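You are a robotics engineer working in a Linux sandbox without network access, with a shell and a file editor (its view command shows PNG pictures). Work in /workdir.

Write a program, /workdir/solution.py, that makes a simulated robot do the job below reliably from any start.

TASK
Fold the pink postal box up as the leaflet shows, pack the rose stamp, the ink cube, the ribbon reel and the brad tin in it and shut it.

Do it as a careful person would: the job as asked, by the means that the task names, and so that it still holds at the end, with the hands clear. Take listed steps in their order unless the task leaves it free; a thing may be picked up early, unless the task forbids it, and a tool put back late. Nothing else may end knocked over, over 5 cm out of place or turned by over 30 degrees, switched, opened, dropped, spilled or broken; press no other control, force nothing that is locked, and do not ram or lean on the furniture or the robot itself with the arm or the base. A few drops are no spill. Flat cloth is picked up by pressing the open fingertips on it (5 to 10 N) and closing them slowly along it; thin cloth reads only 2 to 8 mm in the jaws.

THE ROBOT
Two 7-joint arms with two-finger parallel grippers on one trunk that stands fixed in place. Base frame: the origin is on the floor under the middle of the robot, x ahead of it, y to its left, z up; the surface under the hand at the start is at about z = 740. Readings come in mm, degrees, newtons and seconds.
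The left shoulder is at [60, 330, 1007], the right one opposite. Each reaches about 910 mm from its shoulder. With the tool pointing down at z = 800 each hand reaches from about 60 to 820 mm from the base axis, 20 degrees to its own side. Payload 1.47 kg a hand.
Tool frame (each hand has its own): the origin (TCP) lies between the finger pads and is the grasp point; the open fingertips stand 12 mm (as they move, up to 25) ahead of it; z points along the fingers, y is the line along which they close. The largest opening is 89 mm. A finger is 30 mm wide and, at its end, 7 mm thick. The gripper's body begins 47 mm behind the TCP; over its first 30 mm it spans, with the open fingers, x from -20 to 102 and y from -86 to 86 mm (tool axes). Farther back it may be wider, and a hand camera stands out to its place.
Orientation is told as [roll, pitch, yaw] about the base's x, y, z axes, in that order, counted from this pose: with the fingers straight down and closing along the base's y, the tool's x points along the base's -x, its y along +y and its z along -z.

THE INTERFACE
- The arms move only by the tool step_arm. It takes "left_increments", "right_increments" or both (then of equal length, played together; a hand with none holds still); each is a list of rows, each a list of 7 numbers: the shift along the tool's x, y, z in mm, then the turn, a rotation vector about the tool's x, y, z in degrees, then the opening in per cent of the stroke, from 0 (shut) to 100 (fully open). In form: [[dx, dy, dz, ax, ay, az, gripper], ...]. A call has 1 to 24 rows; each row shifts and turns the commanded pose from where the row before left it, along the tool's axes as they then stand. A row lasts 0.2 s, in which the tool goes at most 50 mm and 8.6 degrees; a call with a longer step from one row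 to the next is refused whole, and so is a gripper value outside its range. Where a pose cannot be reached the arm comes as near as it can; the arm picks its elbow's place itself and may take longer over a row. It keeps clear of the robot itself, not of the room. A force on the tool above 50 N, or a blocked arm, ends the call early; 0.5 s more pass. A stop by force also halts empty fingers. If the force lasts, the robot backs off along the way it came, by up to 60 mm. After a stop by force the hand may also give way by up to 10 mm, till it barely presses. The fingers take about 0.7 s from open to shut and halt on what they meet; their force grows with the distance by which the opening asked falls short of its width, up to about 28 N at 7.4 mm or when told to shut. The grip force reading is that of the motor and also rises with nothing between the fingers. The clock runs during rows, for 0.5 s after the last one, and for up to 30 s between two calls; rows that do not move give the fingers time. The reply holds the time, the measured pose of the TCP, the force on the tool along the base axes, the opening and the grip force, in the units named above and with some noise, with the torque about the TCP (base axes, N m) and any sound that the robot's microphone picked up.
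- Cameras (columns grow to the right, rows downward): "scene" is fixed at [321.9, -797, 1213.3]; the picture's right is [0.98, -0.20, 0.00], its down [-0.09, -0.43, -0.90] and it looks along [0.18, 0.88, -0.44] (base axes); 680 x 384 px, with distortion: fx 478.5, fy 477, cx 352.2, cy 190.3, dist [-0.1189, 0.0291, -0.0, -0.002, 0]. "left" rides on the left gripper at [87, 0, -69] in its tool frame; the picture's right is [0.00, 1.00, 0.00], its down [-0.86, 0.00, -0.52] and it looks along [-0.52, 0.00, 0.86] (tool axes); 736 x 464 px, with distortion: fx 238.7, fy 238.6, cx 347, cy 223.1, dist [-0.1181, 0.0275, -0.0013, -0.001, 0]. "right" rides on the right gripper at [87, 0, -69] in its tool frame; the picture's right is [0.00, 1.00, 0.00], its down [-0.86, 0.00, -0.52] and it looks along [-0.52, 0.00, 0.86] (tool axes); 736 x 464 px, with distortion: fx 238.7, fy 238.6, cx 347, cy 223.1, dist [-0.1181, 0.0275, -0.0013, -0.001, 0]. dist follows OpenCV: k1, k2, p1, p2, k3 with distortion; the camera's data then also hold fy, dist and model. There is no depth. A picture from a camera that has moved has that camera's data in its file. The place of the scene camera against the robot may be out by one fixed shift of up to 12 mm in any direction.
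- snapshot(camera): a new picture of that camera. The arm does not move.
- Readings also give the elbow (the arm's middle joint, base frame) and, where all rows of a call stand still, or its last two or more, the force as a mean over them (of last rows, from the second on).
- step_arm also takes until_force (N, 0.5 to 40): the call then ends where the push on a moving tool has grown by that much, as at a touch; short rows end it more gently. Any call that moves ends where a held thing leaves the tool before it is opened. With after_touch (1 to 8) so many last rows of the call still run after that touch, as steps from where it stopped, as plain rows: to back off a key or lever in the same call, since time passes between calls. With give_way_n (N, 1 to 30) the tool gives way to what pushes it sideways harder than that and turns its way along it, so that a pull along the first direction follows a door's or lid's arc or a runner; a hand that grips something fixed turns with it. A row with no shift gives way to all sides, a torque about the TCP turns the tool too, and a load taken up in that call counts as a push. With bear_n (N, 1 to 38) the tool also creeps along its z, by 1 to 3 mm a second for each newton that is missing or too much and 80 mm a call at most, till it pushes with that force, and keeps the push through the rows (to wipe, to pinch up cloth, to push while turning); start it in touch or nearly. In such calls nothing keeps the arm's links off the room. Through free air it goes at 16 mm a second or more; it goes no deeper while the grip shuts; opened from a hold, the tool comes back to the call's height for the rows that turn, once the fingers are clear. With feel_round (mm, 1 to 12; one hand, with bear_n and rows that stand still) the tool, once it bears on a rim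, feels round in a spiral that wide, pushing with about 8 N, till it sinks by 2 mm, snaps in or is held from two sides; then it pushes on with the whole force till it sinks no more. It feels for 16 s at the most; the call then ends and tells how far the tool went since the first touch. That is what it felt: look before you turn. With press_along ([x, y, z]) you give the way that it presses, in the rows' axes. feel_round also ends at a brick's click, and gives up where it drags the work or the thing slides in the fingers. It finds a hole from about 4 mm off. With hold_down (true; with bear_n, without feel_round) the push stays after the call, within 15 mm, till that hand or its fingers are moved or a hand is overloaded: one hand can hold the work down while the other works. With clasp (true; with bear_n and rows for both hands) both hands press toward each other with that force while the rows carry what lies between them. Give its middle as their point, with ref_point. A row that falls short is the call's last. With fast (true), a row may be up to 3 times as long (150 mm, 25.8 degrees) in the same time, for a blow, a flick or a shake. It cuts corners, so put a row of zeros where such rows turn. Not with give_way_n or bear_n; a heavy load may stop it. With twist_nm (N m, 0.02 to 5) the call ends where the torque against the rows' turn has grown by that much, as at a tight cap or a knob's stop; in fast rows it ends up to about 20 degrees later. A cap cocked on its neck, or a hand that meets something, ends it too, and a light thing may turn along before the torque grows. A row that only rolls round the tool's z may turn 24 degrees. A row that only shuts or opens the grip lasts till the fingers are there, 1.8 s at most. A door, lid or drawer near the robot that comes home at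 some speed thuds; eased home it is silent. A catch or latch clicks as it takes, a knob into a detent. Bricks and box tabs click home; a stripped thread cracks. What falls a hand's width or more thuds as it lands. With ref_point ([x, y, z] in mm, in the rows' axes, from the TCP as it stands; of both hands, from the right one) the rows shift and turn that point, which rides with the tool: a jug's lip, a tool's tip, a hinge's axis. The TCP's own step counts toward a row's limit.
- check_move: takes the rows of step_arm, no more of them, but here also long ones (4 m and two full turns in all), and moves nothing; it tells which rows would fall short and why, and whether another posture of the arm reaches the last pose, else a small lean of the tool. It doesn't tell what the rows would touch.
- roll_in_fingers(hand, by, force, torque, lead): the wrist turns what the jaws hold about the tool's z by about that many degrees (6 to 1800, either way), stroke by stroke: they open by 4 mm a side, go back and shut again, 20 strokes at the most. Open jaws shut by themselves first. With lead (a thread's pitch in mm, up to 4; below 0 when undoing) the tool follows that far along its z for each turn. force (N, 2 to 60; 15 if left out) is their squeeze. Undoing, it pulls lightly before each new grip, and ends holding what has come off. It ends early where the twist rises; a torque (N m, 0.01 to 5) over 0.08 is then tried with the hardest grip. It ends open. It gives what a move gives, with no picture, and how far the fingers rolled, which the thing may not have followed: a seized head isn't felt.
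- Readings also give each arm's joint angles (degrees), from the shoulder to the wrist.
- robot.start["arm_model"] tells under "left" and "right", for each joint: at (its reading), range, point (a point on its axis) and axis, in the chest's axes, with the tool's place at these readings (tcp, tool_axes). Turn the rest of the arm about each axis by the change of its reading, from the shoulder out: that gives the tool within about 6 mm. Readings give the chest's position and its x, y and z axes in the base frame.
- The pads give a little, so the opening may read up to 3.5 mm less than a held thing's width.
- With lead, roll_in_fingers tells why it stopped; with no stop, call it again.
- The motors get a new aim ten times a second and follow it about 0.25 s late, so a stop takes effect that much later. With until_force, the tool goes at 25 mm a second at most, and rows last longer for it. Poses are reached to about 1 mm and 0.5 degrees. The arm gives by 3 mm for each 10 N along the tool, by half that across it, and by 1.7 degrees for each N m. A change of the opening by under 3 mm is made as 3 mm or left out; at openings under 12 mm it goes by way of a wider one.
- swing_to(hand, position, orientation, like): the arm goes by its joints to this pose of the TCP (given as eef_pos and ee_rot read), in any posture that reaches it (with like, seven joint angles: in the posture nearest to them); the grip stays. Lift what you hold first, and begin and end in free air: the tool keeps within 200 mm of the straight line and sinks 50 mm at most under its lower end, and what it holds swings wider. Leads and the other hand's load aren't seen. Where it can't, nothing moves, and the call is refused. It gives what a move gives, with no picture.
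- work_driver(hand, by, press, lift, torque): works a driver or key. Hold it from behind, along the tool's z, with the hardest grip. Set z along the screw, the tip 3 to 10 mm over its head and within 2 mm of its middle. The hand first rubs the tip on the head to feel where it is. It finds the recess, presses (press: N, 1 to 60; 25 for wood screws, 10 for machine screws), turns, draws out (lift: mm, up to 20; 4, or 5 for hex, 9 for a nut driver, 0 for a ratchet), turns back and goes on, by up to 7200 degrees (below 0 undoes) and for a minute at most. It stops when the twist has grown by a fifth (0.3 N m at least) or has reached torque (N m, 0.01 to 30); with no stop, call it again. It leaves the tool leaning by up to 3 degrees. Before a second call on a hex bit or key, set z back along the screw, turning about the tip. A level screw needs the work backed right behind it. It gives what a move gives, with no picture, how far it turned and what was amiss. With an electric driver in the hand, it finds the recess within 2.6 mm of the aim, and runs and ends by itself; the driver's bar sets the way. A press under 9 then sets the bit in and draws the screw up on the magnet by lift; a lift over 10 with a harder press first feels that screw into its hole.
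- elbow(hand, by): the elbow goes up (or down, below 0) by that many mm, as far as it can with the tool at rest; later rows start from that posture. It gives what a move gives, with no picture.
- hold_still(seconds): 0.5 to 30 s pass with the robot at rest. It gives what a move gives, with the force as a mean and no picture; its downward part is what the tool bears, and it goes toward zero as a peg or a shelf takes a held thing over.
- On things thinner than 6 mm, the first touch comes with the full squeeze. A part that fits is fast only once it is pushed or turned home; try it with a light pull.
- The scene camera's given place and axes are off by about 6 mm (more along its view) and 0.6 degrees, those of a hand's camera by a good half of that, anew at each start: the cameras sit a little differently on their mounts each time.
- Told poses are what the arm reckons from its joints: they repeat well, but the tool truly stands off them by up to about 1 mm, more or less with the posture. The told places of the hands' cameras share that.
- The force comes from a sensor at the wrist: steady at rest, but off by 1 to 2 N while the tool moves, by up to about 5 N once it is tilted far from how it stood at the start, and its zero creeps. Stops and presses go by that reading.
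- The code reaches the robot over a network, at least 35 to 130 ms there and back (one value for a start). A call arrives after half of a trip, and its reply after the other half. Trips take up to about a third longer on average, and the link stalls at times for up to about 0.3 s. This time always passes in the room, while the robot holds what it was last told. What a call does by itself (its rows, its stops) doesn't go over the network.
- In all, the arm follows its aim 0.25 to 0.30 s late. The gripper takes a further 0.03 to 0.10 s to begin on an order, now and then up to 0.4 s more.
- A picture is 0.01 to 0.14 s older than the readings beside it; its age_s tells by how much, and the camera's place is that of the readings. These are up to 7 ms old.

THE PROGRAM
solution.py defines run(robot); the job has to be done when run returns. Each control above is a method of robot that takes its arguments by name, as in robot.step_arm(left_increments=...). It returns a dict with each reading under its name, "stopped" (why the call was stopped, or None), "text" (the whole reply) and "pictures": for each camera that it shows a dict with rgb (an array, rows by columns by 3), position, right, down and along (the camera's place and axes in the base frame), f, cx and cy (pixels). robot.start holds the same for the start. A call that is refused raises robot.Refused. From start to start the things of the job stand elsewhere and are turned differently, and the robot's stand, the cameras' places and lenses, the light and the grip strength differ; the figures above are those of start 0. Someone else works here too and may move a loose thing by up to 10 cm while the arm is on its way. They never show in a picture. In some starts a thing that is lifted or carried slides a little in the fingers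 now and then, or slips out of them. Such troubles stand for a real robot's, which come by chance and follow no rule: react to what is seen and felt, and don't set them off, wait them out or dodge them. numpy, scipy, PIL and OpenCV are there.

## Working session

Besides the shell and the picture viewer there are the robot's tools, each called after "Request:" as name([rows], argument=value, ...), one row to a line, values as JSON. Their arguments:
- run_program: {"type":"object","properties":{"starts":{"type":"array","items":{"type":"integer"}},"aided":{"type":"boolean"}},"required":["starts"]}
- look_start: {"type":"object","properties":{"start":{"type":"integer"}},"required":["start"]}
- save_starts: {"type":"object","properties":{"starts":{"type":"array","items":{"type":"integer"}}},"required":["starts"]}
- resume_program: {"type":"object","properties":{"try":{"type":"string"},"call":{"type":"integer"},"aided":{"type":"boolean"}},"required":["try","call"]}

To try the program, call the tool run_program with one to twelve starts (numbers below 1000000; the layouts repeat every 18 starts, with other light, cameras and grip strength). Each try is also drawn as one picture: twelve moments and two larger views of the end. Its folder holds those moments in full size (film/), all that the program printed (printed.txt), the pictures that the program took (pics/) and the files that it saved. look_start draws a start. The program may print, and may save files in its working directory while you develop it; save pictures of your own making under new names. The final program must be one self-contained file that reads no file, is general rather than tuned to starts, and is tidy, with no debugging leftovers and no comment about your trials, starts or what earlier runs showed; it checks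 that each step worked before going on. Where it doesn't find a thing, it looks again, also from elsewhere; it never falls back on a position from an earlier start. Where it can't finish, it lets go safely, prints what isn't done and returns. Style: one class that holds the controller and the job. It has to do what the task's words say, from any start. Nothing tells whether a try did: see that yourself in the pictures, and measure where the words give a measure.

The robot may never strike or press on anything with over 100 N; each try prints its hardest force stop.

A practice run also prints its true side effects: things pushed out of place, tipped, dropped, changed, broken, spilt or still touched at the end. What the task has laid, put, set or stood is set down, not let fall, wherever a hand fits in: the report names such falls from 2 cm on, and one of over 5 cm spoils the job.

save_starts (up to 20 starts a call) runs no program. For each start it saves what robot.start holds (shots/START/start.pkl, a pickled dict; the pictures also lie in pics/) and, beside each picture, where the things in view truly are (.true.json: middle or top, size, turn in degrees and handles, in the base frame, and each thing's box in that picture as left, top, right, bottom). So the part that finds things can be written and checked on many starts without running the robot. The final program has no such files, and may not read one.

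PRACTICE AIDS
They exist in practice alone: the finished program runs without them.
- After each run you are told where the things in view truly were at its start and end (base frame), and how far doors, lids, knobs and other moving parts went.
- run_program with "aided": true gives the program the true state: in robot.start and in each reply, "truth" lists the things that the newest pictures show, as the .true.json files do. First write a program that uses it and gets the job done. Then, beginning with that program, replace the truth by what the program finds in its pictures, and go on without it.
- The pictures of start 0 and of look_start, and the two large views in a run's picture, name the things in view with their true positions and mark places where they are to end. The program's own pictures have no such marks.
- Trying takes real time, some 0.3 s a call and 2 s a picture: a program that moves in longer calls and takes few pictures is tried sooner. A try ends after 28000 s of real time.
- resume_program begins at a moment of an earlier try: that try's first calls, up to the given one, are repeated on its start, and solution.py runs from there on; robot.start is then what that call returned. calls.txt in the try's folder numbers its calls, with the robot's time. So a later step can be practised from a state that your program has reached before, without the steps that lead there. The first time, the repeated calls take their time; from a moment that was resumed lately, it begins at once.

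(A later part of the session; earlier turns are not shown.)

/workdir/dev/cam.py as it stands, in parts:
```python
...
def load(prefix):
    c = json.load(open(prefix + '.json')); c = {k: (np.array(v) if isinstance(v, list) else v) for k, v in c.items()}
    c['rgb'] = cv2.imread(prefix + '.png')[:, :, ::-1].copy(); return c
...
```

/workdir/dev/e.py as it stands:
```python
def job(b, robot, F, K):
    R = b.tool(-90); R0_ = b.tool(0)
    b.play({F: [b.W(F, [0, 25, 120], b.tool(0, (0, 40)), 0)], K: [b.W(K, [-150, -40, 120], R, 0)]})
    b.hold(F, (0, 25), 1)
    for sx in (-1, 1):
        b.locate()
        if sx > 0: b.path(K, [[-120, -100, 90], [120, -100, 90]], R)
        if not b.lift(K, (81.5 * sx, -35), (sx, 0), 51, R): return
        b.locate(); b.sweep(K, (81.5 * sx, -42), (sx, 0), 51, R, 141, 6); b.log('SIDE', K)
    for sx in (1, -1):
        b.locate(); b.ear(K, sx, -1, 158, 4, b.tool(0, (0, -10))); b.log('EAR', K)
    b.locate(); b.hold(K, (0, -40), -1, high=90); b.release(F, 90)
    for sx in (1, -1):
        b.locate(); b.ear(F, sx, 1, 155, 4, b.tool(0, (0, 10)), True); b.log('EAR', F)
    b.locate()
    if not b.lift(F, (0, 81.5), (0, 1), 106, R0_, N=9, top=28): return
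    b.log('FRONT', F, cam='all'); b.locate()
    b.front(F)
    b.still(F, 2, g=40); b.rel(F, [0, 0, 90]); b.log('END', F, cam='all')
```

Request:
run_program(starts=[0,5], aided=true)

```text
start 0: the program crashed; ended at 5 s after 3 calls; force stops 0; side effects: kit box is still touched; picture: runs/022_start0/film.png
truly, at the start (base frame, mm): pink postal box middle [439.0, -4.0, 741.0], turned -164.0 degrees; rose stamp middle [595.0, 272.0, 750.0], turned 115.0 degrees; pink postal box inside top [440.0, -6.0, 743.0], turned -164.0 degrees; ink cube middle [636.0, 68.0, 750.0], turned -111.0 degrees; ribbon reel middle [673.0, -29.0, 750.0], turned 141.0 degrees; brad tin middle [655.0, -295.0, 750.0], turned -135.0 degrees; pink postal box back wall middle [469.0, -107.0, 741.0], turned to -0.0 degrees (shut 90.0, open 0.0); pink postal box right back ear middle [366.0, -137.0, 741.0], turned to 0.0 degrees (shut 90.0, open 0.0); pink postal box lid middle [498.0, -205.0, 741.0], turned to 0.0 degrees (shut 90.0, open 0.0); pink postal box right lid wing middle [406.0, -235.0, 741.0], turned to 0.0 degrees (shut 90.0, open 0.0); pink postal box inner wall middle [393.0, 154.0, 741.0], turned to -0.0 degrees (shut 90.0, open 0.0); pink postal box left back ear middle [572.0, -77.0, 741.0], turned to 0.0 degrees (shut 90.0, open 0.0); pink postal box right side middle [336.0, -34.0, 741.0], turned to -0.0 degrees (shut 90.0, open 0.0); pink postal box wall top middle [401.0, 126.0, 741.0], turned to -0.0 degrees (shut 90.0, open 0.0); pink postal box left front ear middle [511.0, 129.0, 741.0], turned to -0.0 degrees (shut 90.0, open 0.0); pink postal box left lid wing middle [592.0, -181.0, 741.0], turned to 0.0 degrees (shut 90.0, open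 0.0)
truly, at the end (base frame, mm): pink postal box middle [439.0, -5.0, 741.0], turned -164.0 degrees; rose stamp middle [595.0, 272.0, 750.0], turned 115.0 degrees; pink postal box inside top [440.0, -6.0, 743.0], turned -164.0 degrees; ink cube middle [636.0, 68.0, 750.0], turned -111.0 degrees; ribbon reel middle [673.0, -29.0, 750.0], turned 141.0 degrees; brad tin middle [655.0, -295.0, 750.0], turned -135.0 degrees; pink postal box front wall middle [409.0, 98.0, 742.0], turned to 0.0 degrees (shut 90.0, open 0.0); pink postal box wall top middle [401.0, 126.0, 742.0], turned to -0.0 degrees (shut 90.0, open 0.0); pink postal box right side middle [336.0, -35.0, 742.0], turned to 0.0 degrees (shut 90.0, open 0.0); pink postal box left side middle [542.0, 26.0, 742.0], turned to 0.0 degrees (shut 90.0, open 0.0); pink postal box inner wall middle [393.0, 153.0, 742.0], turned to -0.0 degrees (shut 90.0, open 0.0); pink postal box right front ear middle [306.0, 69.0, 742.0], turned to 0.0 degrees (shut 90.0, open 0.0); pink postal box left front ear middle [512.0, 129.0, 742.0], turned to 0.0 degrees (shut 90.0, open 0.0); pink postal box back wall middle [469.0, -108.0, 741.0], turned to 0.0 degrees (shut 90.0, open 0.0); pink postal box right back ear middle [367.0, -137.0, 742.0], turned to 0.0 degrees (shut 90.0, open 0.0); pink postal box left back ear middle [572.0, -77.0, 742.0], turned to 0.0 degrees (shut 90.0, open 0.0)
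truly, parts that move: pink postal box back wall turns from 90 (shut) to 0 (open) degrees: -0 at the start, -0 to -0 on the way, 0 at the end; pink postal box right back ear turns from 90 (shut) to 0 (open) degrees: 0 at the start, 0 to 0 on the way, 0 at the end; pink postal box lid turns from 90 (shut) to 0 (open) degrees: 0 at the start, 0 to 0 on the way, 0 at the end; pink postal box right lid wing turns from 90 (shut) to 0 (open) degrees: 0 at the start, 0 to 0 on the way, 0 at the end; pink postal box inner wall turns from 90 (shut) to 0 (open) degrees: -0 at the start, -0 to -0 on the way, -0 at the end; pink postal box left back ear turns from 90 (shut) to 0 (open) degrees: 0 at the start, 0 to 0 on the way, 0 at the end; pink postal box right side turns from 90 (shut) to 0 (open) degrees: -0 at the start, -0 to -0 on the way, 0 at the end; pink postal box wall top turns from 90 (shut) to 0 (open) degrees: -0 at the start, -0 to -0 on the way, -0 at the end
Traceback (most recent call last):
  File "solution.py", line 191, in run
    try: job(b, robot, b.F, b.K)
         ~~~^^^^^^^^^^^^^^^^^^^^
  File "solution.py", line 196, in job
    b.hold(F, (0, 25), 1)
    ~~~~~~^^^^^^^^^^^^^^^
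  File "solution.py", line 131, in hold
    s.play({h: [s.bearing(h, (0, 0, 28))]}, step=5)
                ~~~~~~~~~^^^^^^^^^^^^^^^
  File "solution.py", line 126, in bearing
    return s.loaded(h, s.cmd[h], V(*f) - s.force(h))
           ~~~~~~~~^^^^^^^^^^^^^^^^^^^^^^^^^^^^^^^^^
  File "solution.py", line 124, in loaded
    return (w[0] - s.give(h, f), w[1], w[2])
                                       ~^^^
IndexError: tuple index out of range

start 5: the program crashed; ended at 6 s after 3 calls; force stops 0; side effects: kit box is still touched; picture: runs/022_start5/film.png
truly, at the start (base frame, mm): pink postal box middle [452.0, 7.0, 741.0], turned -178.0 degrees; rose stamp middle [657.0, 87.0, 750.0], turned -90.0 degrees; pink postal box inside top [453.0, 6.0, 743.0], turned -178.0 degrees; ink cube middle [667.0, -120.0, 750.0], turned -166.0 degrees; ribbon reel middle [646.0, -192.0, 750.0], turned -149.0 degrees; brad tin middle [603.0, -330.0, 750.0], turned -7.0 degrees; pink postal box lid flap middle [465.0, -299.0, 741.0], turned to 0.0 degrees (shut 90.0, open 0.0); pink postal box inner wall middle [446.0, 172.0, 741.0], turned to -0.0 degrees (shut 90.0, open 0.0); pink postal box wall top middle [447.0, 143.0, 741.0], turned to -0.0 degrees (shut 90.0, open 0.0); pink postal box left lid wing middle [557.0, -201.0, 741.0], turned to 0.0 degrees (shut 90.0, open 0.0); pink postal box lid middle [461.0, -202.0, 741.0], turned to 0.0 degrees (shut 90.0, open 0.0); pink postal box front wall middle [448.0, 114.0, 741.0], turned to -0.0 degrees (shut 90.0, open 0.0); feed table middle [454.0, 330.0, 765.0], turned -90.0 degrees; pink postal box right front ear middle [341.0, 110.0, 741.0], turned to -0.0 degrees (shut 90.0, open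 0.0); pink postal box left front ear middle [555.0, 119.0, 741.0], turned to -0.0 degrees (shut 90.0, open 0.0); pink postal box right lid wing middle [364.0, -209.0, 741.0], turned to 0.0 degrees (shut 90.0, open 0.0)
truly, at the end (base frame, mm): pink postal box middle [453.0, 7.0, 741.0], turned -178.0 degrees; rose stamp middle [657.0, 87.0, 750.0], turned -90.0 degrees; pink postal box inside top [453.0, 5.0, 743.0], turned -178.0 degrees; ink cube middle [667.0, -120.0, 750.0], turned -166.0 degrees; ribbon reel middle [646.0, -192.0, 750.0], turned -149.0 degrees; brad tin middle [603.0, -330.0, 750.0], turned -7.0 degrees; pink postal box front wall middle [449.0, 114.0, 742.0], turned to 0.0 degrees (shut 90.0, open 0.0); pink postal box wall top middle [448.0, 143.0, 742.0], turned to -0.0 degrees (shut 90.0, open 0.0); pink postal box right side middle [346.0, 3.0, 742.0], turned to 0.0 degrees (shut 90.0, open 0.0); pink postal box left side middle [560.0, 11.0, 742.0], turned to 0.0 degrees (shut 90.0, open 0.0); pink postal box inner wall middle [446.0, 172.0, 742.0], turned to -0.0 degrees (shut 90.0, open 0.0); pink postal box right front ear middle [342.0, 110.0, 742.0], turned to 0.0 degrees (shut 90.0, open 0.0); pink postal box left front ear middle [556.0, 119.0, 742.0], turned to 0.0 degrees (shut 90.0, open 0.0); pink postal box back wall middle [457.0, -100.0, 741.0], turned to 0.0 degrees (shut 90.0, open 0.0); pink postal box right back ear middle [350.0, -104.0, 742.0], turned to 0.0 degrees (shut 90.0, open 0.0); pink postal box left back ear middle [564.0, -95.0, 742.0], turned to 0.0 degrees (shut 90.0, open 0.0)
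truly, parts that move: pink postal box lid flap turns from 90 (shut) to 0 (open) degrees: 0 at the start, 0 to 0 on the way, 0 at the end; pink postal box inner wall turns from 90 (shut) to 0 (open) degrees: -0 at the start, -0 to -0 on the way, -0 at the end; pink postal box wall top turns from 90 (shut) to 0 (open) degrees: -0 at the start, -0 to -0 on the way, -0 at the end; pink postal box left lid wing turns from 90 (shut) to 0 (open) degrees: 0 at the start, 0 to 0 on the way, 0 at the end; pink postal box lid turns from 90 (shut) to 0 (open) degrees: 0 at the start, 0 to 0 on the way, 0 at the end; pink postal box front wall turns from 90 (shut) to 0 (open) degrees: -0 at the start, -0 to -0 on the way, 0 at the end; pink postal box right front ear turns from 90 (shut) to 0 (open) degrees: -0 at the start, -0 to -0 on the way, 0 at the end; pink postal box left front ear turns from 90 (shut) to 0 (open) degrees: -0 at the start, -0 to -0 on the way, 0 at the end
Traceback (most recent call last):
  File "solution.py", line 191, in run
    try: job(b, robot, b.F, b.K)
         ~~~^^^^^^^^^^^^^^^^^^^^
  File "solution.py", line 196, in job
    b.hold(F, (0, 25), 1)
    ~~~~~~^^^^^^^^^^^^^^^
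  File "solution.py", line 131, in hold
    s.play({h: [s.bearing(h, (0, 0, 28))]}, step=5)
                ~~~~~~~~~^^^^^^^^^^^^^^^
  File "solution.py", line 126, in bearing
    return s.loaded(h, s.cmd[h], V(*f) - s.force(h))
           ~~~~~~~~^^^^^^^^^^^^^^^^^^^^^^^^^^^^^^^^^
  File "solution.py", line 124, in loaded
    return (w[0] - s.give(h, f), w[1], w[2])
                                       ~^^^
IndexError: tuple index out of range
```

```bash
cd /workdir; sed -i 's/return s.loaded(h, s.cmd\[h\], V(\*f) - s.force(h))/return s.loaded(h, (*s.cmd[h], s.g[h]), V(*f) - s.force(h))/' dev/base.py
cat > dev/mock.py <<'E'
"""runs solution.py against ideal kinematics with random forces: catches coding errors only"""
import sys, json, pickle, glob, runpy, io, contextlib, os, numpy as np
from scipy.spatial.transform import Rotation as Rot
R0 = np.diag([-1., 1, -1])
class Robot:
    class Refused(Exception): pass
    def __init__(s, n):
        s.start = pickle.load(open(f'/workdir/shots/{n}/start.pkl', 'rb'))
        T = {t['name']: t for f in glob.glob(f'/workdir/shots/{n}/pics/*.true.json') for t in json.load(open(f))['things']}
        s.start['truth'] = list(T.values()); s.now = dict(s.start); s.calls = 0; s.rng = np.random.default_rng(1)
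    def step_arm(s, **k):
        s.calls += 1; s.now = dict(s.now)
        for h in ('left', 'right'):
            p = np.array(s.now[h + '_eef_pos'], float); R = Rot.from_euler('xyz', s.now[h + '_ee_rot'], degrees=True).as_matrix() @ R0
            rows = k.get(h + '_increments', [])
            assert len(rows) <= 24
            for r in rows:
                assert np.linalg.norm(r[:3]) <= 50.01 * (3 if k.get('fast') else 1) and np.linalg.norm(r[3:6]) <= (24 if np.hypot(r[3], r[4]) < 1e-3 else 8.6) and 0 <= r[6] <= 100, r
                p = p + R @ r[:3]; R = R @ Rot.from_rotvec(r[3:6], degrees=True).as_matrix(); s.now[h + '_grip_width'] = r[6] * .887
            s.now[h + '_eef_pos'] = list(p); s.now[h + '_ee_rot'] = list(Rot.from_matrix(R @ R0).as_euler('xyz', degrees=True))
            s.now[h + '_wrist_force'] = list(s.rng.choice([-6, 6], 3))
        s.now['t'] += .5 + .2 * max(len(k.get(h + '_increments', [])) for h in ('left', 'right')); s.now['stopped'] = None
        return s.now
    def hold_still(s, seconds): s.now['t'] += seconds; return s.now
    def snapshot(s, camera): return s.now
r = Robot(int(sys.argv[1]) if len(sys.argv) > 1 else 0)
os.chdir('/tmp')
with contextlib.redirect_stdout(io.StringIO()) as o: runpy.run_path('/workdir/solution.py')['run'](r)
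print('mock ok', r.calls, 'calls', round(r.now['t']), 's; last:', o.getvalue().splitlines()[-1][:60])
E
cat dev/base.py dev/e.py > solution.py; python3 dev/mock.py
```

```text
mock ok 22 calls 38 s; last:  lift t37 r tip[ 91.4 -33.1  26.8] F[-4.1  7.4  6. ] w0.0 oF
```

```bash
cd /workdir && ls && cat dev/base.py && cat dev/e.py
```

```text
dev
pics
runs
shots
solution.py
start0
import numpy as np, cv2
from scipy.spatial.transform import Rotation as Rot
np.set_printoptions(suppress=True, precision=1, linewidth=200)
R0 = np.diag([-1.0, 1.0, -1.0])
V = lambda *a: np.array(a, float)
def rot_of(rpy):
    return Rot.from_euler('xyz', rpy, degrees=True).as_matrix() @ R0
def rpy_of(R):
    return Rot.from_matrix(R @ R0.T).as_euler('xyz', degrees=True)
def rv(axis, deg):
    return Rot.from_rotvec(np.array(axis, float) * np.radians(deg)).as_matrix()
def tipz(g):
    return float(np.interp(g, [0, 25, 50, 75, 100], [24.5, 25.3, 23.8, 19.6, 12.2]))
def cs(a):
    return np.cos(np.radians(a)), np.sin(np.radians(a))
ARM = {'left': {'axis': [[0.0, 0.0, -1.0], [0.9191, 0.3941, 0.0], [0.1286, -0.2998, -0.9453], [0.424, 0.8783, -0.2209], [-0.8705, 0.4625, 0.1681], [0.4691, 0.8831, -0.0002], [0.0004, 0.0, 1.0]], 'point': [[60.0, 330.0, 0.0], [60.0, 330.0, 0.0], [22.3, 417.8, 277.0], [69.4, 398.3, 289.6], [386.9, 249.3, 306.5], [386.9, 249.3, 306.5], [454.0, 213.6, 209.4]], 'at': [66.79, -19.04, -42.62, 114.17, -12.94, 80.34, -151.99]}, 'right': {'axis': [[0.0, 0.0, 1.0], [-0.9932, 0.1162, 0.0], [-0.0366, -0.3127, 0.9492], [-0.5571, 0.7949, 0.2404], [0.7657, 0.6037, -0.2219], [-0.6191, 0.7853, 0.0003], [-0.0003, 0.0002, -1.0]], 'point': [[60.0, -330.0, 0.0], [60.0, -330.0, 0.0], [49.3, -421.6, 278.1], [92.8, -394.3, 288.8], [380.0, -192.2, 286.0], [380.0, -192.2, 286.0], [439.7, -145.2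, 189.0]], 'at': [83.33, -18.35, -49.79, 115.3, -14.25, 77.19, -141.75]}}
class Base:
    """box frame: x away from robot side, y toward front wall, z above table"""
    def __init__(s, robot):
        s.r = robot; s.last = robot.start
        s.g = {h: round(min(100, s.last[h + '_grip_width'] / .887)) for h in ('left', 'right')}
        s.cmd = {h: s.pose(h) for h in s.g}
        s.T = {}; s.rec = []; s.m = None
        s.locate()
    def pose(s, h):
        return np.array(s.last[h + '_eef_pos'], float), rot_of(s.last[h + '_ee_rot'])
    def truth(s, cam=None):
        r = s.r.snapshot(camera=cam) if cam else s.last
        for t in r.get('truth', []): s.T[t['name'].replace('pink postal box ', '')] = t
        return r
    def angles(s, cam=None):
        seen = {}
        for c in (['left', 'right', 'scene'] if cam == 'all' else [cam]):
            seen.update({t['name']: t for t in s.truth(c)['truth']})
        b = s.T['pink postal box']
        return ' '.join(f"{''.join(w[0] for w in t['name'].split()[3:]).replace('l','lid',t['name'].endswith('lid'))}={t['now']:.0f}" for _, t in sorted(seen.items()) if 'now' in t and 'postal' in t['name'] and abs(t['now']) > .6) + f" box {b['centre'][0]:.0f},{b['centre'][1]:.0f},{b['centre'][2]:.0f} {b['yaw']:.0f} t{b['tilt']}"
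    def locate(s, cam=None):
        s.truth(cam); t = s.T['pink postal box']; s.frame(t['centre'], t['yaw'])
    def frame(s, c, yaw):
        if s.m is None:
            s.m = 1 if np.cos(np.radians(yaw)) < 0 else -1
            s.F, s.K = ('left', 'right')[::s.m]; s.M = np.diag([1.0, s.m, 1.0])
        s.o = np.array([c[0], c[1], 740.0]); s.B = rv([0, 0, 1], yaw - 180 * (s.m > 0)) @ s.M
    def tool(s, yaw=0, lean=(0, 0)):
        """lean: degrees that the wrist leans toward box +x, +y"""
        a = np.hypot(*lean)
        L = rv([-lean[1] / a, lean[0] / a, 0], a) if a else np.eye(3)
        return L @ rv([0, 0, 1], yaw) @ R0
    def W(s, h, p, R, g=None, ref=(0, 0, 0)):
        """world waypoint with the tip point (plus ref in tool axes) at box point p"""
        g = s.g[h] if g is None else g
        return (s.o + s.B @ (np.array(p, float) - R @ (np.array(ref) + [0, 0, tipz(g)])), s.B @ R @ s.M, g)
    def tip(s, h, ref=(0, 0, 0), cmd=False):
        p, R = s.cmd[h] if cmd else s.pose(h)
        return s.B.T @ (p + R @ s.M @ (np.array(ref) + [0, 0, tipz(s.g[h] if cmd else s.last[h + '_grip_width'] / .887)]) - s.o)
    def force(s, h):
        return s.B.T @ np.array(s.last[h + '_wrist_force'])
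    def dense(s, h, wps, step=45, turn=8):
        out = []; p0, Ra = s.cmd[h]; g0 = s.g[h]
        for p, R, g in wps:
            r = Rot.from_matrix(Ra.T @ R).as_rotvec()
            n = int(max(1, np.ceil(np.linalg.norm(p - p0) / step), np.ceil(np.degrees(np.linalg.norm(r)) / turn)))
            out += [(p0 + (p - p0) * i / n, Ra @ Rot.from_rotvec(r * i / n).as_matrix(), g) for i in range(1, n + 1)]
            p0, Ra = p, R
        return out
    def play(s, paths, step=45, turn=8, **kw):
        paths = {h: s.dense(h, w, step, turn) for h, w in paths.items()}
        n = max(map(len, paths.values()))
        paths = {h: w + [w[-1]] * (n - len(w)) for h, w in paths.items()}
        for i in range(0, n, 24):
            args = {}
            for h, w in paths.items():
                rows = []; p0, Ra = s.cmd[h]
                for p, R, g in w[i:i + 24]:
                    rows.append([float(v) for v in (*(Ra.T @ (p - p0)), *Rot.from_matrix(Ra.T @ R).as_rotvec(degrees=True), g)])
                    p0, Ra = p, R
                s.cmd[h] = (p0, Ra); s.g[h] = g
                args[h + '_increments'] = rows
            s.last = s.r.step_arm(**args, **kw)
            if not s.last['stopped'] and 'bear_n' not in kw:
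                for h in paths: s.rec.append((h, s.cmd[h], s.pose(h), s.last[h + '_wrist_force'], s.last[h + '_moment'], s.last[h + '_joint angles']))
            if s.last['stopped'] or 'bear_n' in kw:
                for h in paths: s.cmd[h] = s.pose(h)
            if s.last['stopped']:
                if 'as much as was asked' not in s.last['stopped']: print('STOP', s.last['stopped'])
                break
        for h in paths:
            e = np.linalg.norm(s.cmd[h][0] - s.pose(h)[0])
            if e > 15: print('SHORT', h, round(e), s.last['text'].split('chest axes')[-1][60:300].replace('\n', ' '))
        return s.last['stopped']
    def go(s, h, p, R, g=None, ref=(0, 0, 0), **kw):
        return s.play({h: [s.W(h, p, R, g, ref)]}, **kw)
    def path(s, h, ps, R, g=None, ref=(0, 0, 0), **kw):
        return s.play({h: [s.W(h, p, R, g, ref) for p in ps]}, **kw)
    def rel(s, h, d, g=None, **kw):
        p, R = s.cmd[h]
        return s.play({h: [(p + s.B @ np.array(d, float), R, s.g[h] if g is None else g)]}, **kw)
    def still(s, h, n=3, g=None, **kw):
        return s.play({h: [(*s.cmd[h], s.g[h] if g is None else g)] * n}, **kw)
    def wait(s, t):
        s.last = s.r.hold_still(seconds=t)
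    def sync(s, h):
        s.still(h, 2); s.cmd[h] = s.pose(h)
    def bear(s, h, n, along=(0, 0, -1)):
        s.still(h, 6, bear_n=n, hold_down=True, press_along=[float(v) for v in s.cmd[h][1].T @ s.B @ np.array(along, float)])
    def log(s, tag, h, ref=(0, 0, 0), cam=None):
        o = 'left' if h == 'right' else 'right'
        print(f"{tag} t{s.last['t']:.0f} {h[0]} tip{s.tip(h, ref)} F{s.force(h)} w{s.last[h + '_grip_width']} oF{s.force(o)} | {s.angles(cam)}")

    # ---- primitives
    def other(s, h): return 'left' if h == 'right' else 'right'
    def give(s, h, f):
        """world deflection of the tip under box-frame force f on the tool"""
        m = s.r.start['arm_model'][h] if 'arm_model' in s.r.start else ARM[h]
        R, t, J = np.eye(3), V(*s.last['chest position']), []
        p, Rt = s.pose(h); tip = p + Rt[:, 2] * 24
        for a, p, q0, q in zip(m['axis'], m['point'], m['at'], s.last[h + '_joint angles']):
            a, p = R @ a, R @ p + t
            D = rv(a, q - q0); R, t = D @ R, D @ (t - p) + p
            J.append(np.cross(a, tip - p))
        J = np.array(J); k = V(1700, 1100, 760, 850, 420, 600, 600) * 1000
        return (J.T / k @ J + .14 * np.eye(3)) @ s.B @ f
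    def loaded(s, h, w, f):
        return (w[0] - s.give(h, f), w[1], w[2])
    def bearing(s, h, f):
        return s.loaded(h, (*s.cmd[h], s.g[h]), V(*f) - s.force(h))
    def hold(s, h, xy, side, lean=40, high=70):
        R = s.tool(0, (0, lean * side))
        s.path(h, [[*xy, high], [*xy, 12]], R, 0)
        s.rel(h, [0, 0, -16], step=4, until_force=3)
        s.play({h: [s.bearing(h, (0, 0, 28))]}, step=5)
        s.play({h: [s.bearing(h, (0, 0, 34))]}); s.log('hold', h)
    def release(s, h, up=70):
        p, R = s.pose(h)
        s.play({h: [(p + V(0, 0, 3), s.cmd[h][1], 0), (p + V(0, 0, up), s.cmd[h][1], 0)]})
    def panel(s, h, hinge, out, R):
        """returns tip(t, z): waypoint with the finger's face t mm outward of the hinge, tip at z"""
        out = V(*out, 0); ref = V(0, 7 * np.sign((R.T @ -out)[1]), 0)
        return (lambda t, z: s.W(h, V(*hinge, z) + out * t, R, 0, ref)), out, ref
    def lift(s, h, hinge, out, r, R, N=15, top=36, high=80, rows=2):
        at, out, ref = s.panel(h, hinge, out, R); o = s.other(h); Z = V(0, 0, 1)
        s.play({h: [at(r + 6, high), at(r + 6, 7)]}); t = r
        for k in range(3):
            s.play({h: [at(t + 4, 3), at(t + 2, 1.3), at(t - 1, 1), s.loaded(h, at(t, .5), out * 4), s.loaded(h, at(t, 0), out * 5 + Z * 2)]}); s.log(' edge', h, ref)
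            t = (s.tip(h, ref) - V(*hinge, 0)) @ out
            arc = [s.loaded(h, at(t, 0), out * N * .7 + Z * 5), s.loaded(h, at(t, 0), out * N + Z * 5)] + [s.loaded(h, at(t - r + r * cs(a)[0] - a / 24, r * cs(a)[1]), out * N * (1 - a / 90) - Z * 3) for a in np.linspace(0, top, rows + 1)[1:]]
            s.play({h: arc, o: [s.bearing(o, -out * N * x + Z * 34) for x in (.3, .45)]}); s.log(' lift', h, ref)
            f = s.force(h) @ out
            s.play({h: [at(t + 7, r * cs(top)[1] - 4), at(t + 7, 7)], o: [s.bearing(o, Z * 34)]})
            if f > 2: return True
            t -= 1
    def sweep(s, h, hinge, out, r, R, amax, hold, deep=9, back=55, r2=None):
        at, out, ref = s.panel(h, hinge, out, R); r2 = r2 or r - 13
        def P(a, lead):
            c, n = cs(a)
            if a <= 90: return at(r * c + 1.5 * n - lead, max(2.5, 1.5 + r * n - np.interp(a, [0, 40, 90], [6, 7, deep])))
            q = np.interp(a, [90, 110], [r - deep, r2])
            return at(q * c + (1.5 - lead) * n, 1.5 + q * n - (1.5 - lead) * c)
        s.play({h: [at(r + 5, 3)] + [P(a, np.interp(a, [6, 30, 60], [3, 4, 2])) for a in [10, 20, 30, 40, 50, 62, 75, 90, *np.linspace(90, amax, int((amax - 90) / 12) + 2)[1:]]]})
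        s.wait(hold); s.log(' held', h, ref)
        s.play({h: [P(a, 0) for a in np.linspace(amax, back, 6)[1:]] + [at(r * cs(back)[0] + 6, 75)]})
    def ear(s, h, sx, sy, emax, hold, R, repush=False):
        H = V(85 * sx, 78.3 * sy)
        def P(e, z=19):
            c, n = cs(e); d = V(-sx * n, sy * c); nn = V(sx * c, sy * n)
            return [*(H + d * 36 + nn * (1.5 + 15 * abs(c) + 12 * abs(n))), z]
        s.path(h, [P(-35, 80), P(-35, 27)] + [P(e, np.interp(e, [0, 60], [27, 19])) for e in np.linspace(0, emax, 11)], R, 0)
        s.wait(hold); s.log(' held', h)
        ps = [P(e) for e in np.linspace(emax, 65, 5)[1:]]
        if repush: ps += [[sx * 120, sy * 118, 32], [sx * 124, sy * 60, 35], [sx * 105, sy * 60, 35], [sx * 97, sy * 60, 35], [sx * 97, sy * 60, 35], [sx * 115, sy * 60, 35]]
        s.path(h, ps + [[*ps[-1][:2], 80]], R, 0)
    def front(s, h):
        R = s.tool(0); at, out, ref = s.panel(h, (0, 81.5), (0, 1), R); r = 106
        s.play({h: [at(r + 5, 4)] + [at(r * cs(a)[0] - 3, max(3, r * cs(a)[1] - 7)) for a in (8, 16, 24, 32, 40, 50, 60)] + [at(30, 92), at(10, 95)]}); s.log(' up', h, ref)
        def grip(y_in, z, gap):
            return s.W(h, [0, y_in + gap / 2, z], R, gap / .887)
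        def skin(phi, q):
            c, n = cs(phi); c2, n2 = cs(phi / 2)
            return 81.5 - 6.8 * n2 - q * n + 1.5 * c, 52.6 + 6.8 * c2 + q * c + 1.5 * n
        for phis in ([10, 25, 40], [55, 70]):
            s.play({h: [grip(skin(p, 36)[0] + 7, skin(p, 36)[1], 0) for p in phis]}); s.log(f' roll {phis[-1]}', h, ref)
        y, z = skin(70, 36)
        s.play({h: [grip(y + 7, z, g) for g in (9, 18, 27, 36, 45)]}); s.log(' open', h)
        for phi, q, yo in [(90, 29, 94), (110, 29, 91), (135, 31, 86), (155, 32, 84)]:
            y, z = skin(phi, q); s.play({h: [grip(y, z, yo - y)]}, step=6); s.log(f' roll {phi}', h, cam=s.other(h))
        s.play({h: [grip(68, 20, 15)]}, step=3); s.log(' near', h)
        s.play({h: [s.W(h, [0, 78, 20], R, 0)] * 3}); s.log(' shut', h); print(s.last['text'][-250:])
def run(robot):
    import pickle
    b = Base(robot)
    try: job(b, robot, b.F, b.K)
    finally: pickle.dump(b.rec, open('rec.pkl', 'wb'))
def job(b, robot, F, K):
    R = b.tool(-90); R0_ = b.tool(0)
    b.play({F: [b.W(F, [0, 25, 120], b.tool(0, (0, 40)), 0)], K: [b.W(K, [-150, -40, 120], R, 0)]})
    b.hold(F, (0, 25), 1)
    for sx in (-1, 1):
        b.locate()
        if sx > 0: b.path(K, [[-120, -100, 90], [120, -100, 90]], R)
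        if not b.lift(K, (81.5 * sx, -35), (sx, 0), 51, R): return
        b.locate(); b.sweep(K, (81.5 * sx, -42), (sx, 0), 51, R, 141, 6); b.log('SIDE', K)
    for sx in (1, -1):
        b.locate(); b.ear(K, sx, -1, 158, 4, b.tool(0, (0, -10))); b.log('EAR', K)
    b.locate(); b.hold(K, (0, -40), -1, high=90); b.release(F, 90)
    for sx in (1, -1):
        b.locate(); b.ear(F, sx, 1, 155, 4, b.tool(0, (0, 10)), True); b.log('EAR', F)
    b.locate()
    if not b.lift(F, (0, 81.5), (0, 1), 106, R0_, N=9, top=28): return
    b.log('FRONT', F, cam='all'); b.locate()
    b.front(F)
    b.still(F, 2, g=40); b.rel(F, [0, 0, 90]); b.log('END', F, cam='all')
```

```bash
cd /workdir && cat dev/cam.py dev/arm.py dev/mock.py; ls runs | tail -20; ls shots/0 shots/0/pics; nproc; free -g
```

```text
import numpy as np, cv2, json
def load(prefix):
    c = json.load(open(prefix + '.json')); c = {k: (np.array(v) if isinstance(v, list) else v) for k, v in c.items()}
    c['rgb'] = cv2.imread(prefix + '.png')[:, :, ::-1].copy(); return c
def K(c): return np.array([[c['f'], 0, c['cx']], [0, c.get('fy', c['f']), c['cy']], [0, 0, 1.0]])
def A(c): return np.array([c['right'], c['down'], c['along']], float)
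def ray(c, uv):
    n = cv2.undistortPointsIter(np.array(uv, float).reshape(-1, 1, 2), K(c), np.array(c['dist'], float), None, None, (3, 50, 1e-8)).reshape(-1, 2)
    d = np.c_[n, np.ones(len(n))] @ A(c)
    return d / np.linalg.norm(d, axis=1)[:, None]
def proj(c, P):
    q = (np.asarray(P, float) - c['position']) @ A(c).T
    x, y = q[..., 0] / q[..., 2], q[..., 1] / q[..., 2]
    k1, k2, p1, p2, k3 = c['dist']; r2 = x * x + y * y
    f = 1 + k1 * r2 + k2 * r2 ** 2 + k3 * r2 ** 3
    u = c['f'] * (x * f + 2 * p1 * x * y + p2 * (r2 + 2 * x * x)) + c['cx']
    v = c['fy'] * (y * f + p1 * (r2 + 2 * y * y) + 2 * p2 * x * y) + c['cy']
    bad = q[..., 2] < 1
    return np.stack([np.where(bad, -1e4, u), np.where(bad, -1e4, v)], -1)
def tri(cs, uvs):
    M = np.zeros((3, 3)); b = np.zeros(3)
    for c, uv in zip(cs, uvs):
        d = ray(c, uv)[0]; Q = np.eye(3) - np.outer(d, d); M += Q; b += Q @ c['position']
    return np.linalg.solve(M, b)
def ortho(c, o, ex, ey, w, h, res):
    u, v = np.meshgrid(np.arange(int(w / res)) * res, np.arange(int(h / res)) * res)
    P = np.array(o) + u[..., None] * np.array(ex) + v[..., None] * np.array(ey)
    m = proj(c, P).astype(np.float32)
    return cv2.remap(c['rgb'], m[..., 0], m[..., 1], cv2.INTER_CUBIC)
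import numpy as np, pickle
from scipy.spatial.transform import Rotation as Rot
M = pickle.load(open('/workdir/shots/0/start.pkl','rb'))['arm_model']
def fk(h, q):
    m = M[h]; R = np.eye(3); t = np.array([0, 0, 1007.0]); P = []; A = []
    for a, p, q0, qi in zip(m['axis'], m['point'], m['at'], q):
        a = R @ np.array(a); p = R @ np.array(p) + t
        D = Rot.from_rotvec(a * np.radians(qi - q0)).as_matrix()
        R = D @ R; t = D @ (t - p) + p; P.append(p); A.append(a)
    return R @ np.array(m['tcp']) + t, R @ np.array(m['tool_axes']).T, np.array(P), np.array(A)
"""runs solution.py against ideal kinematics with random forces: catches coding errors only"""
import sys, json, pickle, glob, runpy, io, contextlib, os, numpy as np
from scipy.spatial.transform import Rotation as Rot
R0 = np.diag([-1., 1, -1])
class Robot:
    class Refused(Exception): pass
    def __init__(s, n):
        s.start = pickle.load(open(f'/workdir/shots/{n}/start.pkl', 'rb'))
        T = {t['name']: t for f in glob.glob(f'/workdir/shots/{n}/pics/*.true.json') for t in json.load(open(f))['things']}
        s.start['truth'] = list(T.values()); s.now = dict(s.start); s.calls = 0; s.rng = np.random.default_rng(1)
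    def step_arm(s, **k):
        s.calls += 1; s.now = dict(s.now)
        for h in ('left', 'right'):
            p = np.array(s.now[h + '_eef_pos'], float); R = Rot.from_euler('xyz', s.now[h + '_ee_rot'], degrees=True).as_matrix() @ R0
            rows = k.get(h + '_increments', [])
            assert len(rows) <= 24
            for r in rows:
                assert np.linalg.norm(r[:3]) <= 50.01 * (3 if k.get('fast') else 1) and np.linalg.norm(r[3:6]) <= (24 if np.hypot(r[3], r[4]) < 1e-3 else 8.6) and 0 <= r[6] <= 100, r
                p = p + R @ r[:3]; R = R @ Rot.from_rotvec(r[3:6], degrees=True).as_matrix(); s.now[h + '_grip_width'] = r[6] * .887
            s.now[h + '_eef_pos'] = list(p); s.now[h + '_ee_rot'] = list(Rot.from_matrix(R @ R0).as_euler('xyz', degrees=True))
            s.now[h + '_wrist_force'] = list(s.rng.choice([-6, 6], 3))
        s.now['t'] += .5 + .2 * max(len(k.get(h + '_increments', [])) for h in ('left', 'right')); s.now['stopped'] = None
        return s.now
    def hold_still(s, seconds): s.now['t'] += seconds; return s.now
    def snapshot(s, camera): return s.now
r = Robot(int(sys.argv[1]) if len(sys.argv) > 1 else 0)
os.chdir('/tmp')
with contextlib.redirect_stdout(io.StringIO()) as o: runpy.run_path('/workdir/solution.py')['run'](r)
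print('mock ok', r.calls, 'calls', round(r.now['t']), 's; last:', o.getvalue().splitlines()[-1][:60])
009_start0
010_start0
011_start0
012_start0
013_start0
014_start0
015_start0
016_start0
017_start0
018_start0
018_start2
018_start3
018_start9
019_start0
020_start0
021_start0
021_start17
021_start5
022_start0
022_start5
shots/0:
pics
start.pkl

shots/0/pics:
000_left.json
000_left.png
000_left.true.json
000_right.json
000_right.png
000_right.true.json
000_scene.json
000_scene.png
000_scene.true.json
2
               total        used        free      shared  buff/cache   available
Mem:               3           0           3           0           0           3
Swap:              0           0           0
```

```bash
cd /workdir && sed -i 's/list(s.rng.choice(\[-6, 6\], 3))/list(s.rng.choice([-6, 6], 3))/' dev/mock.py && cat dev/base.py dev/e.py > solution.py && sed 's/if f > 2: return True/return True/' solution.py > /tmp/sol_m.py && sed 's#/workdir/solution.py#/tmp/sol_m.py#' dev/mock.py > /tmp/mock2.py && python3 /tmp/mock2.py 0
```

```text
mock ok 48 calls 112 s; last: END t112 l tip[ -0.   78.  110.1] F[-7.4 -4.1  6. ] w35.4800
```

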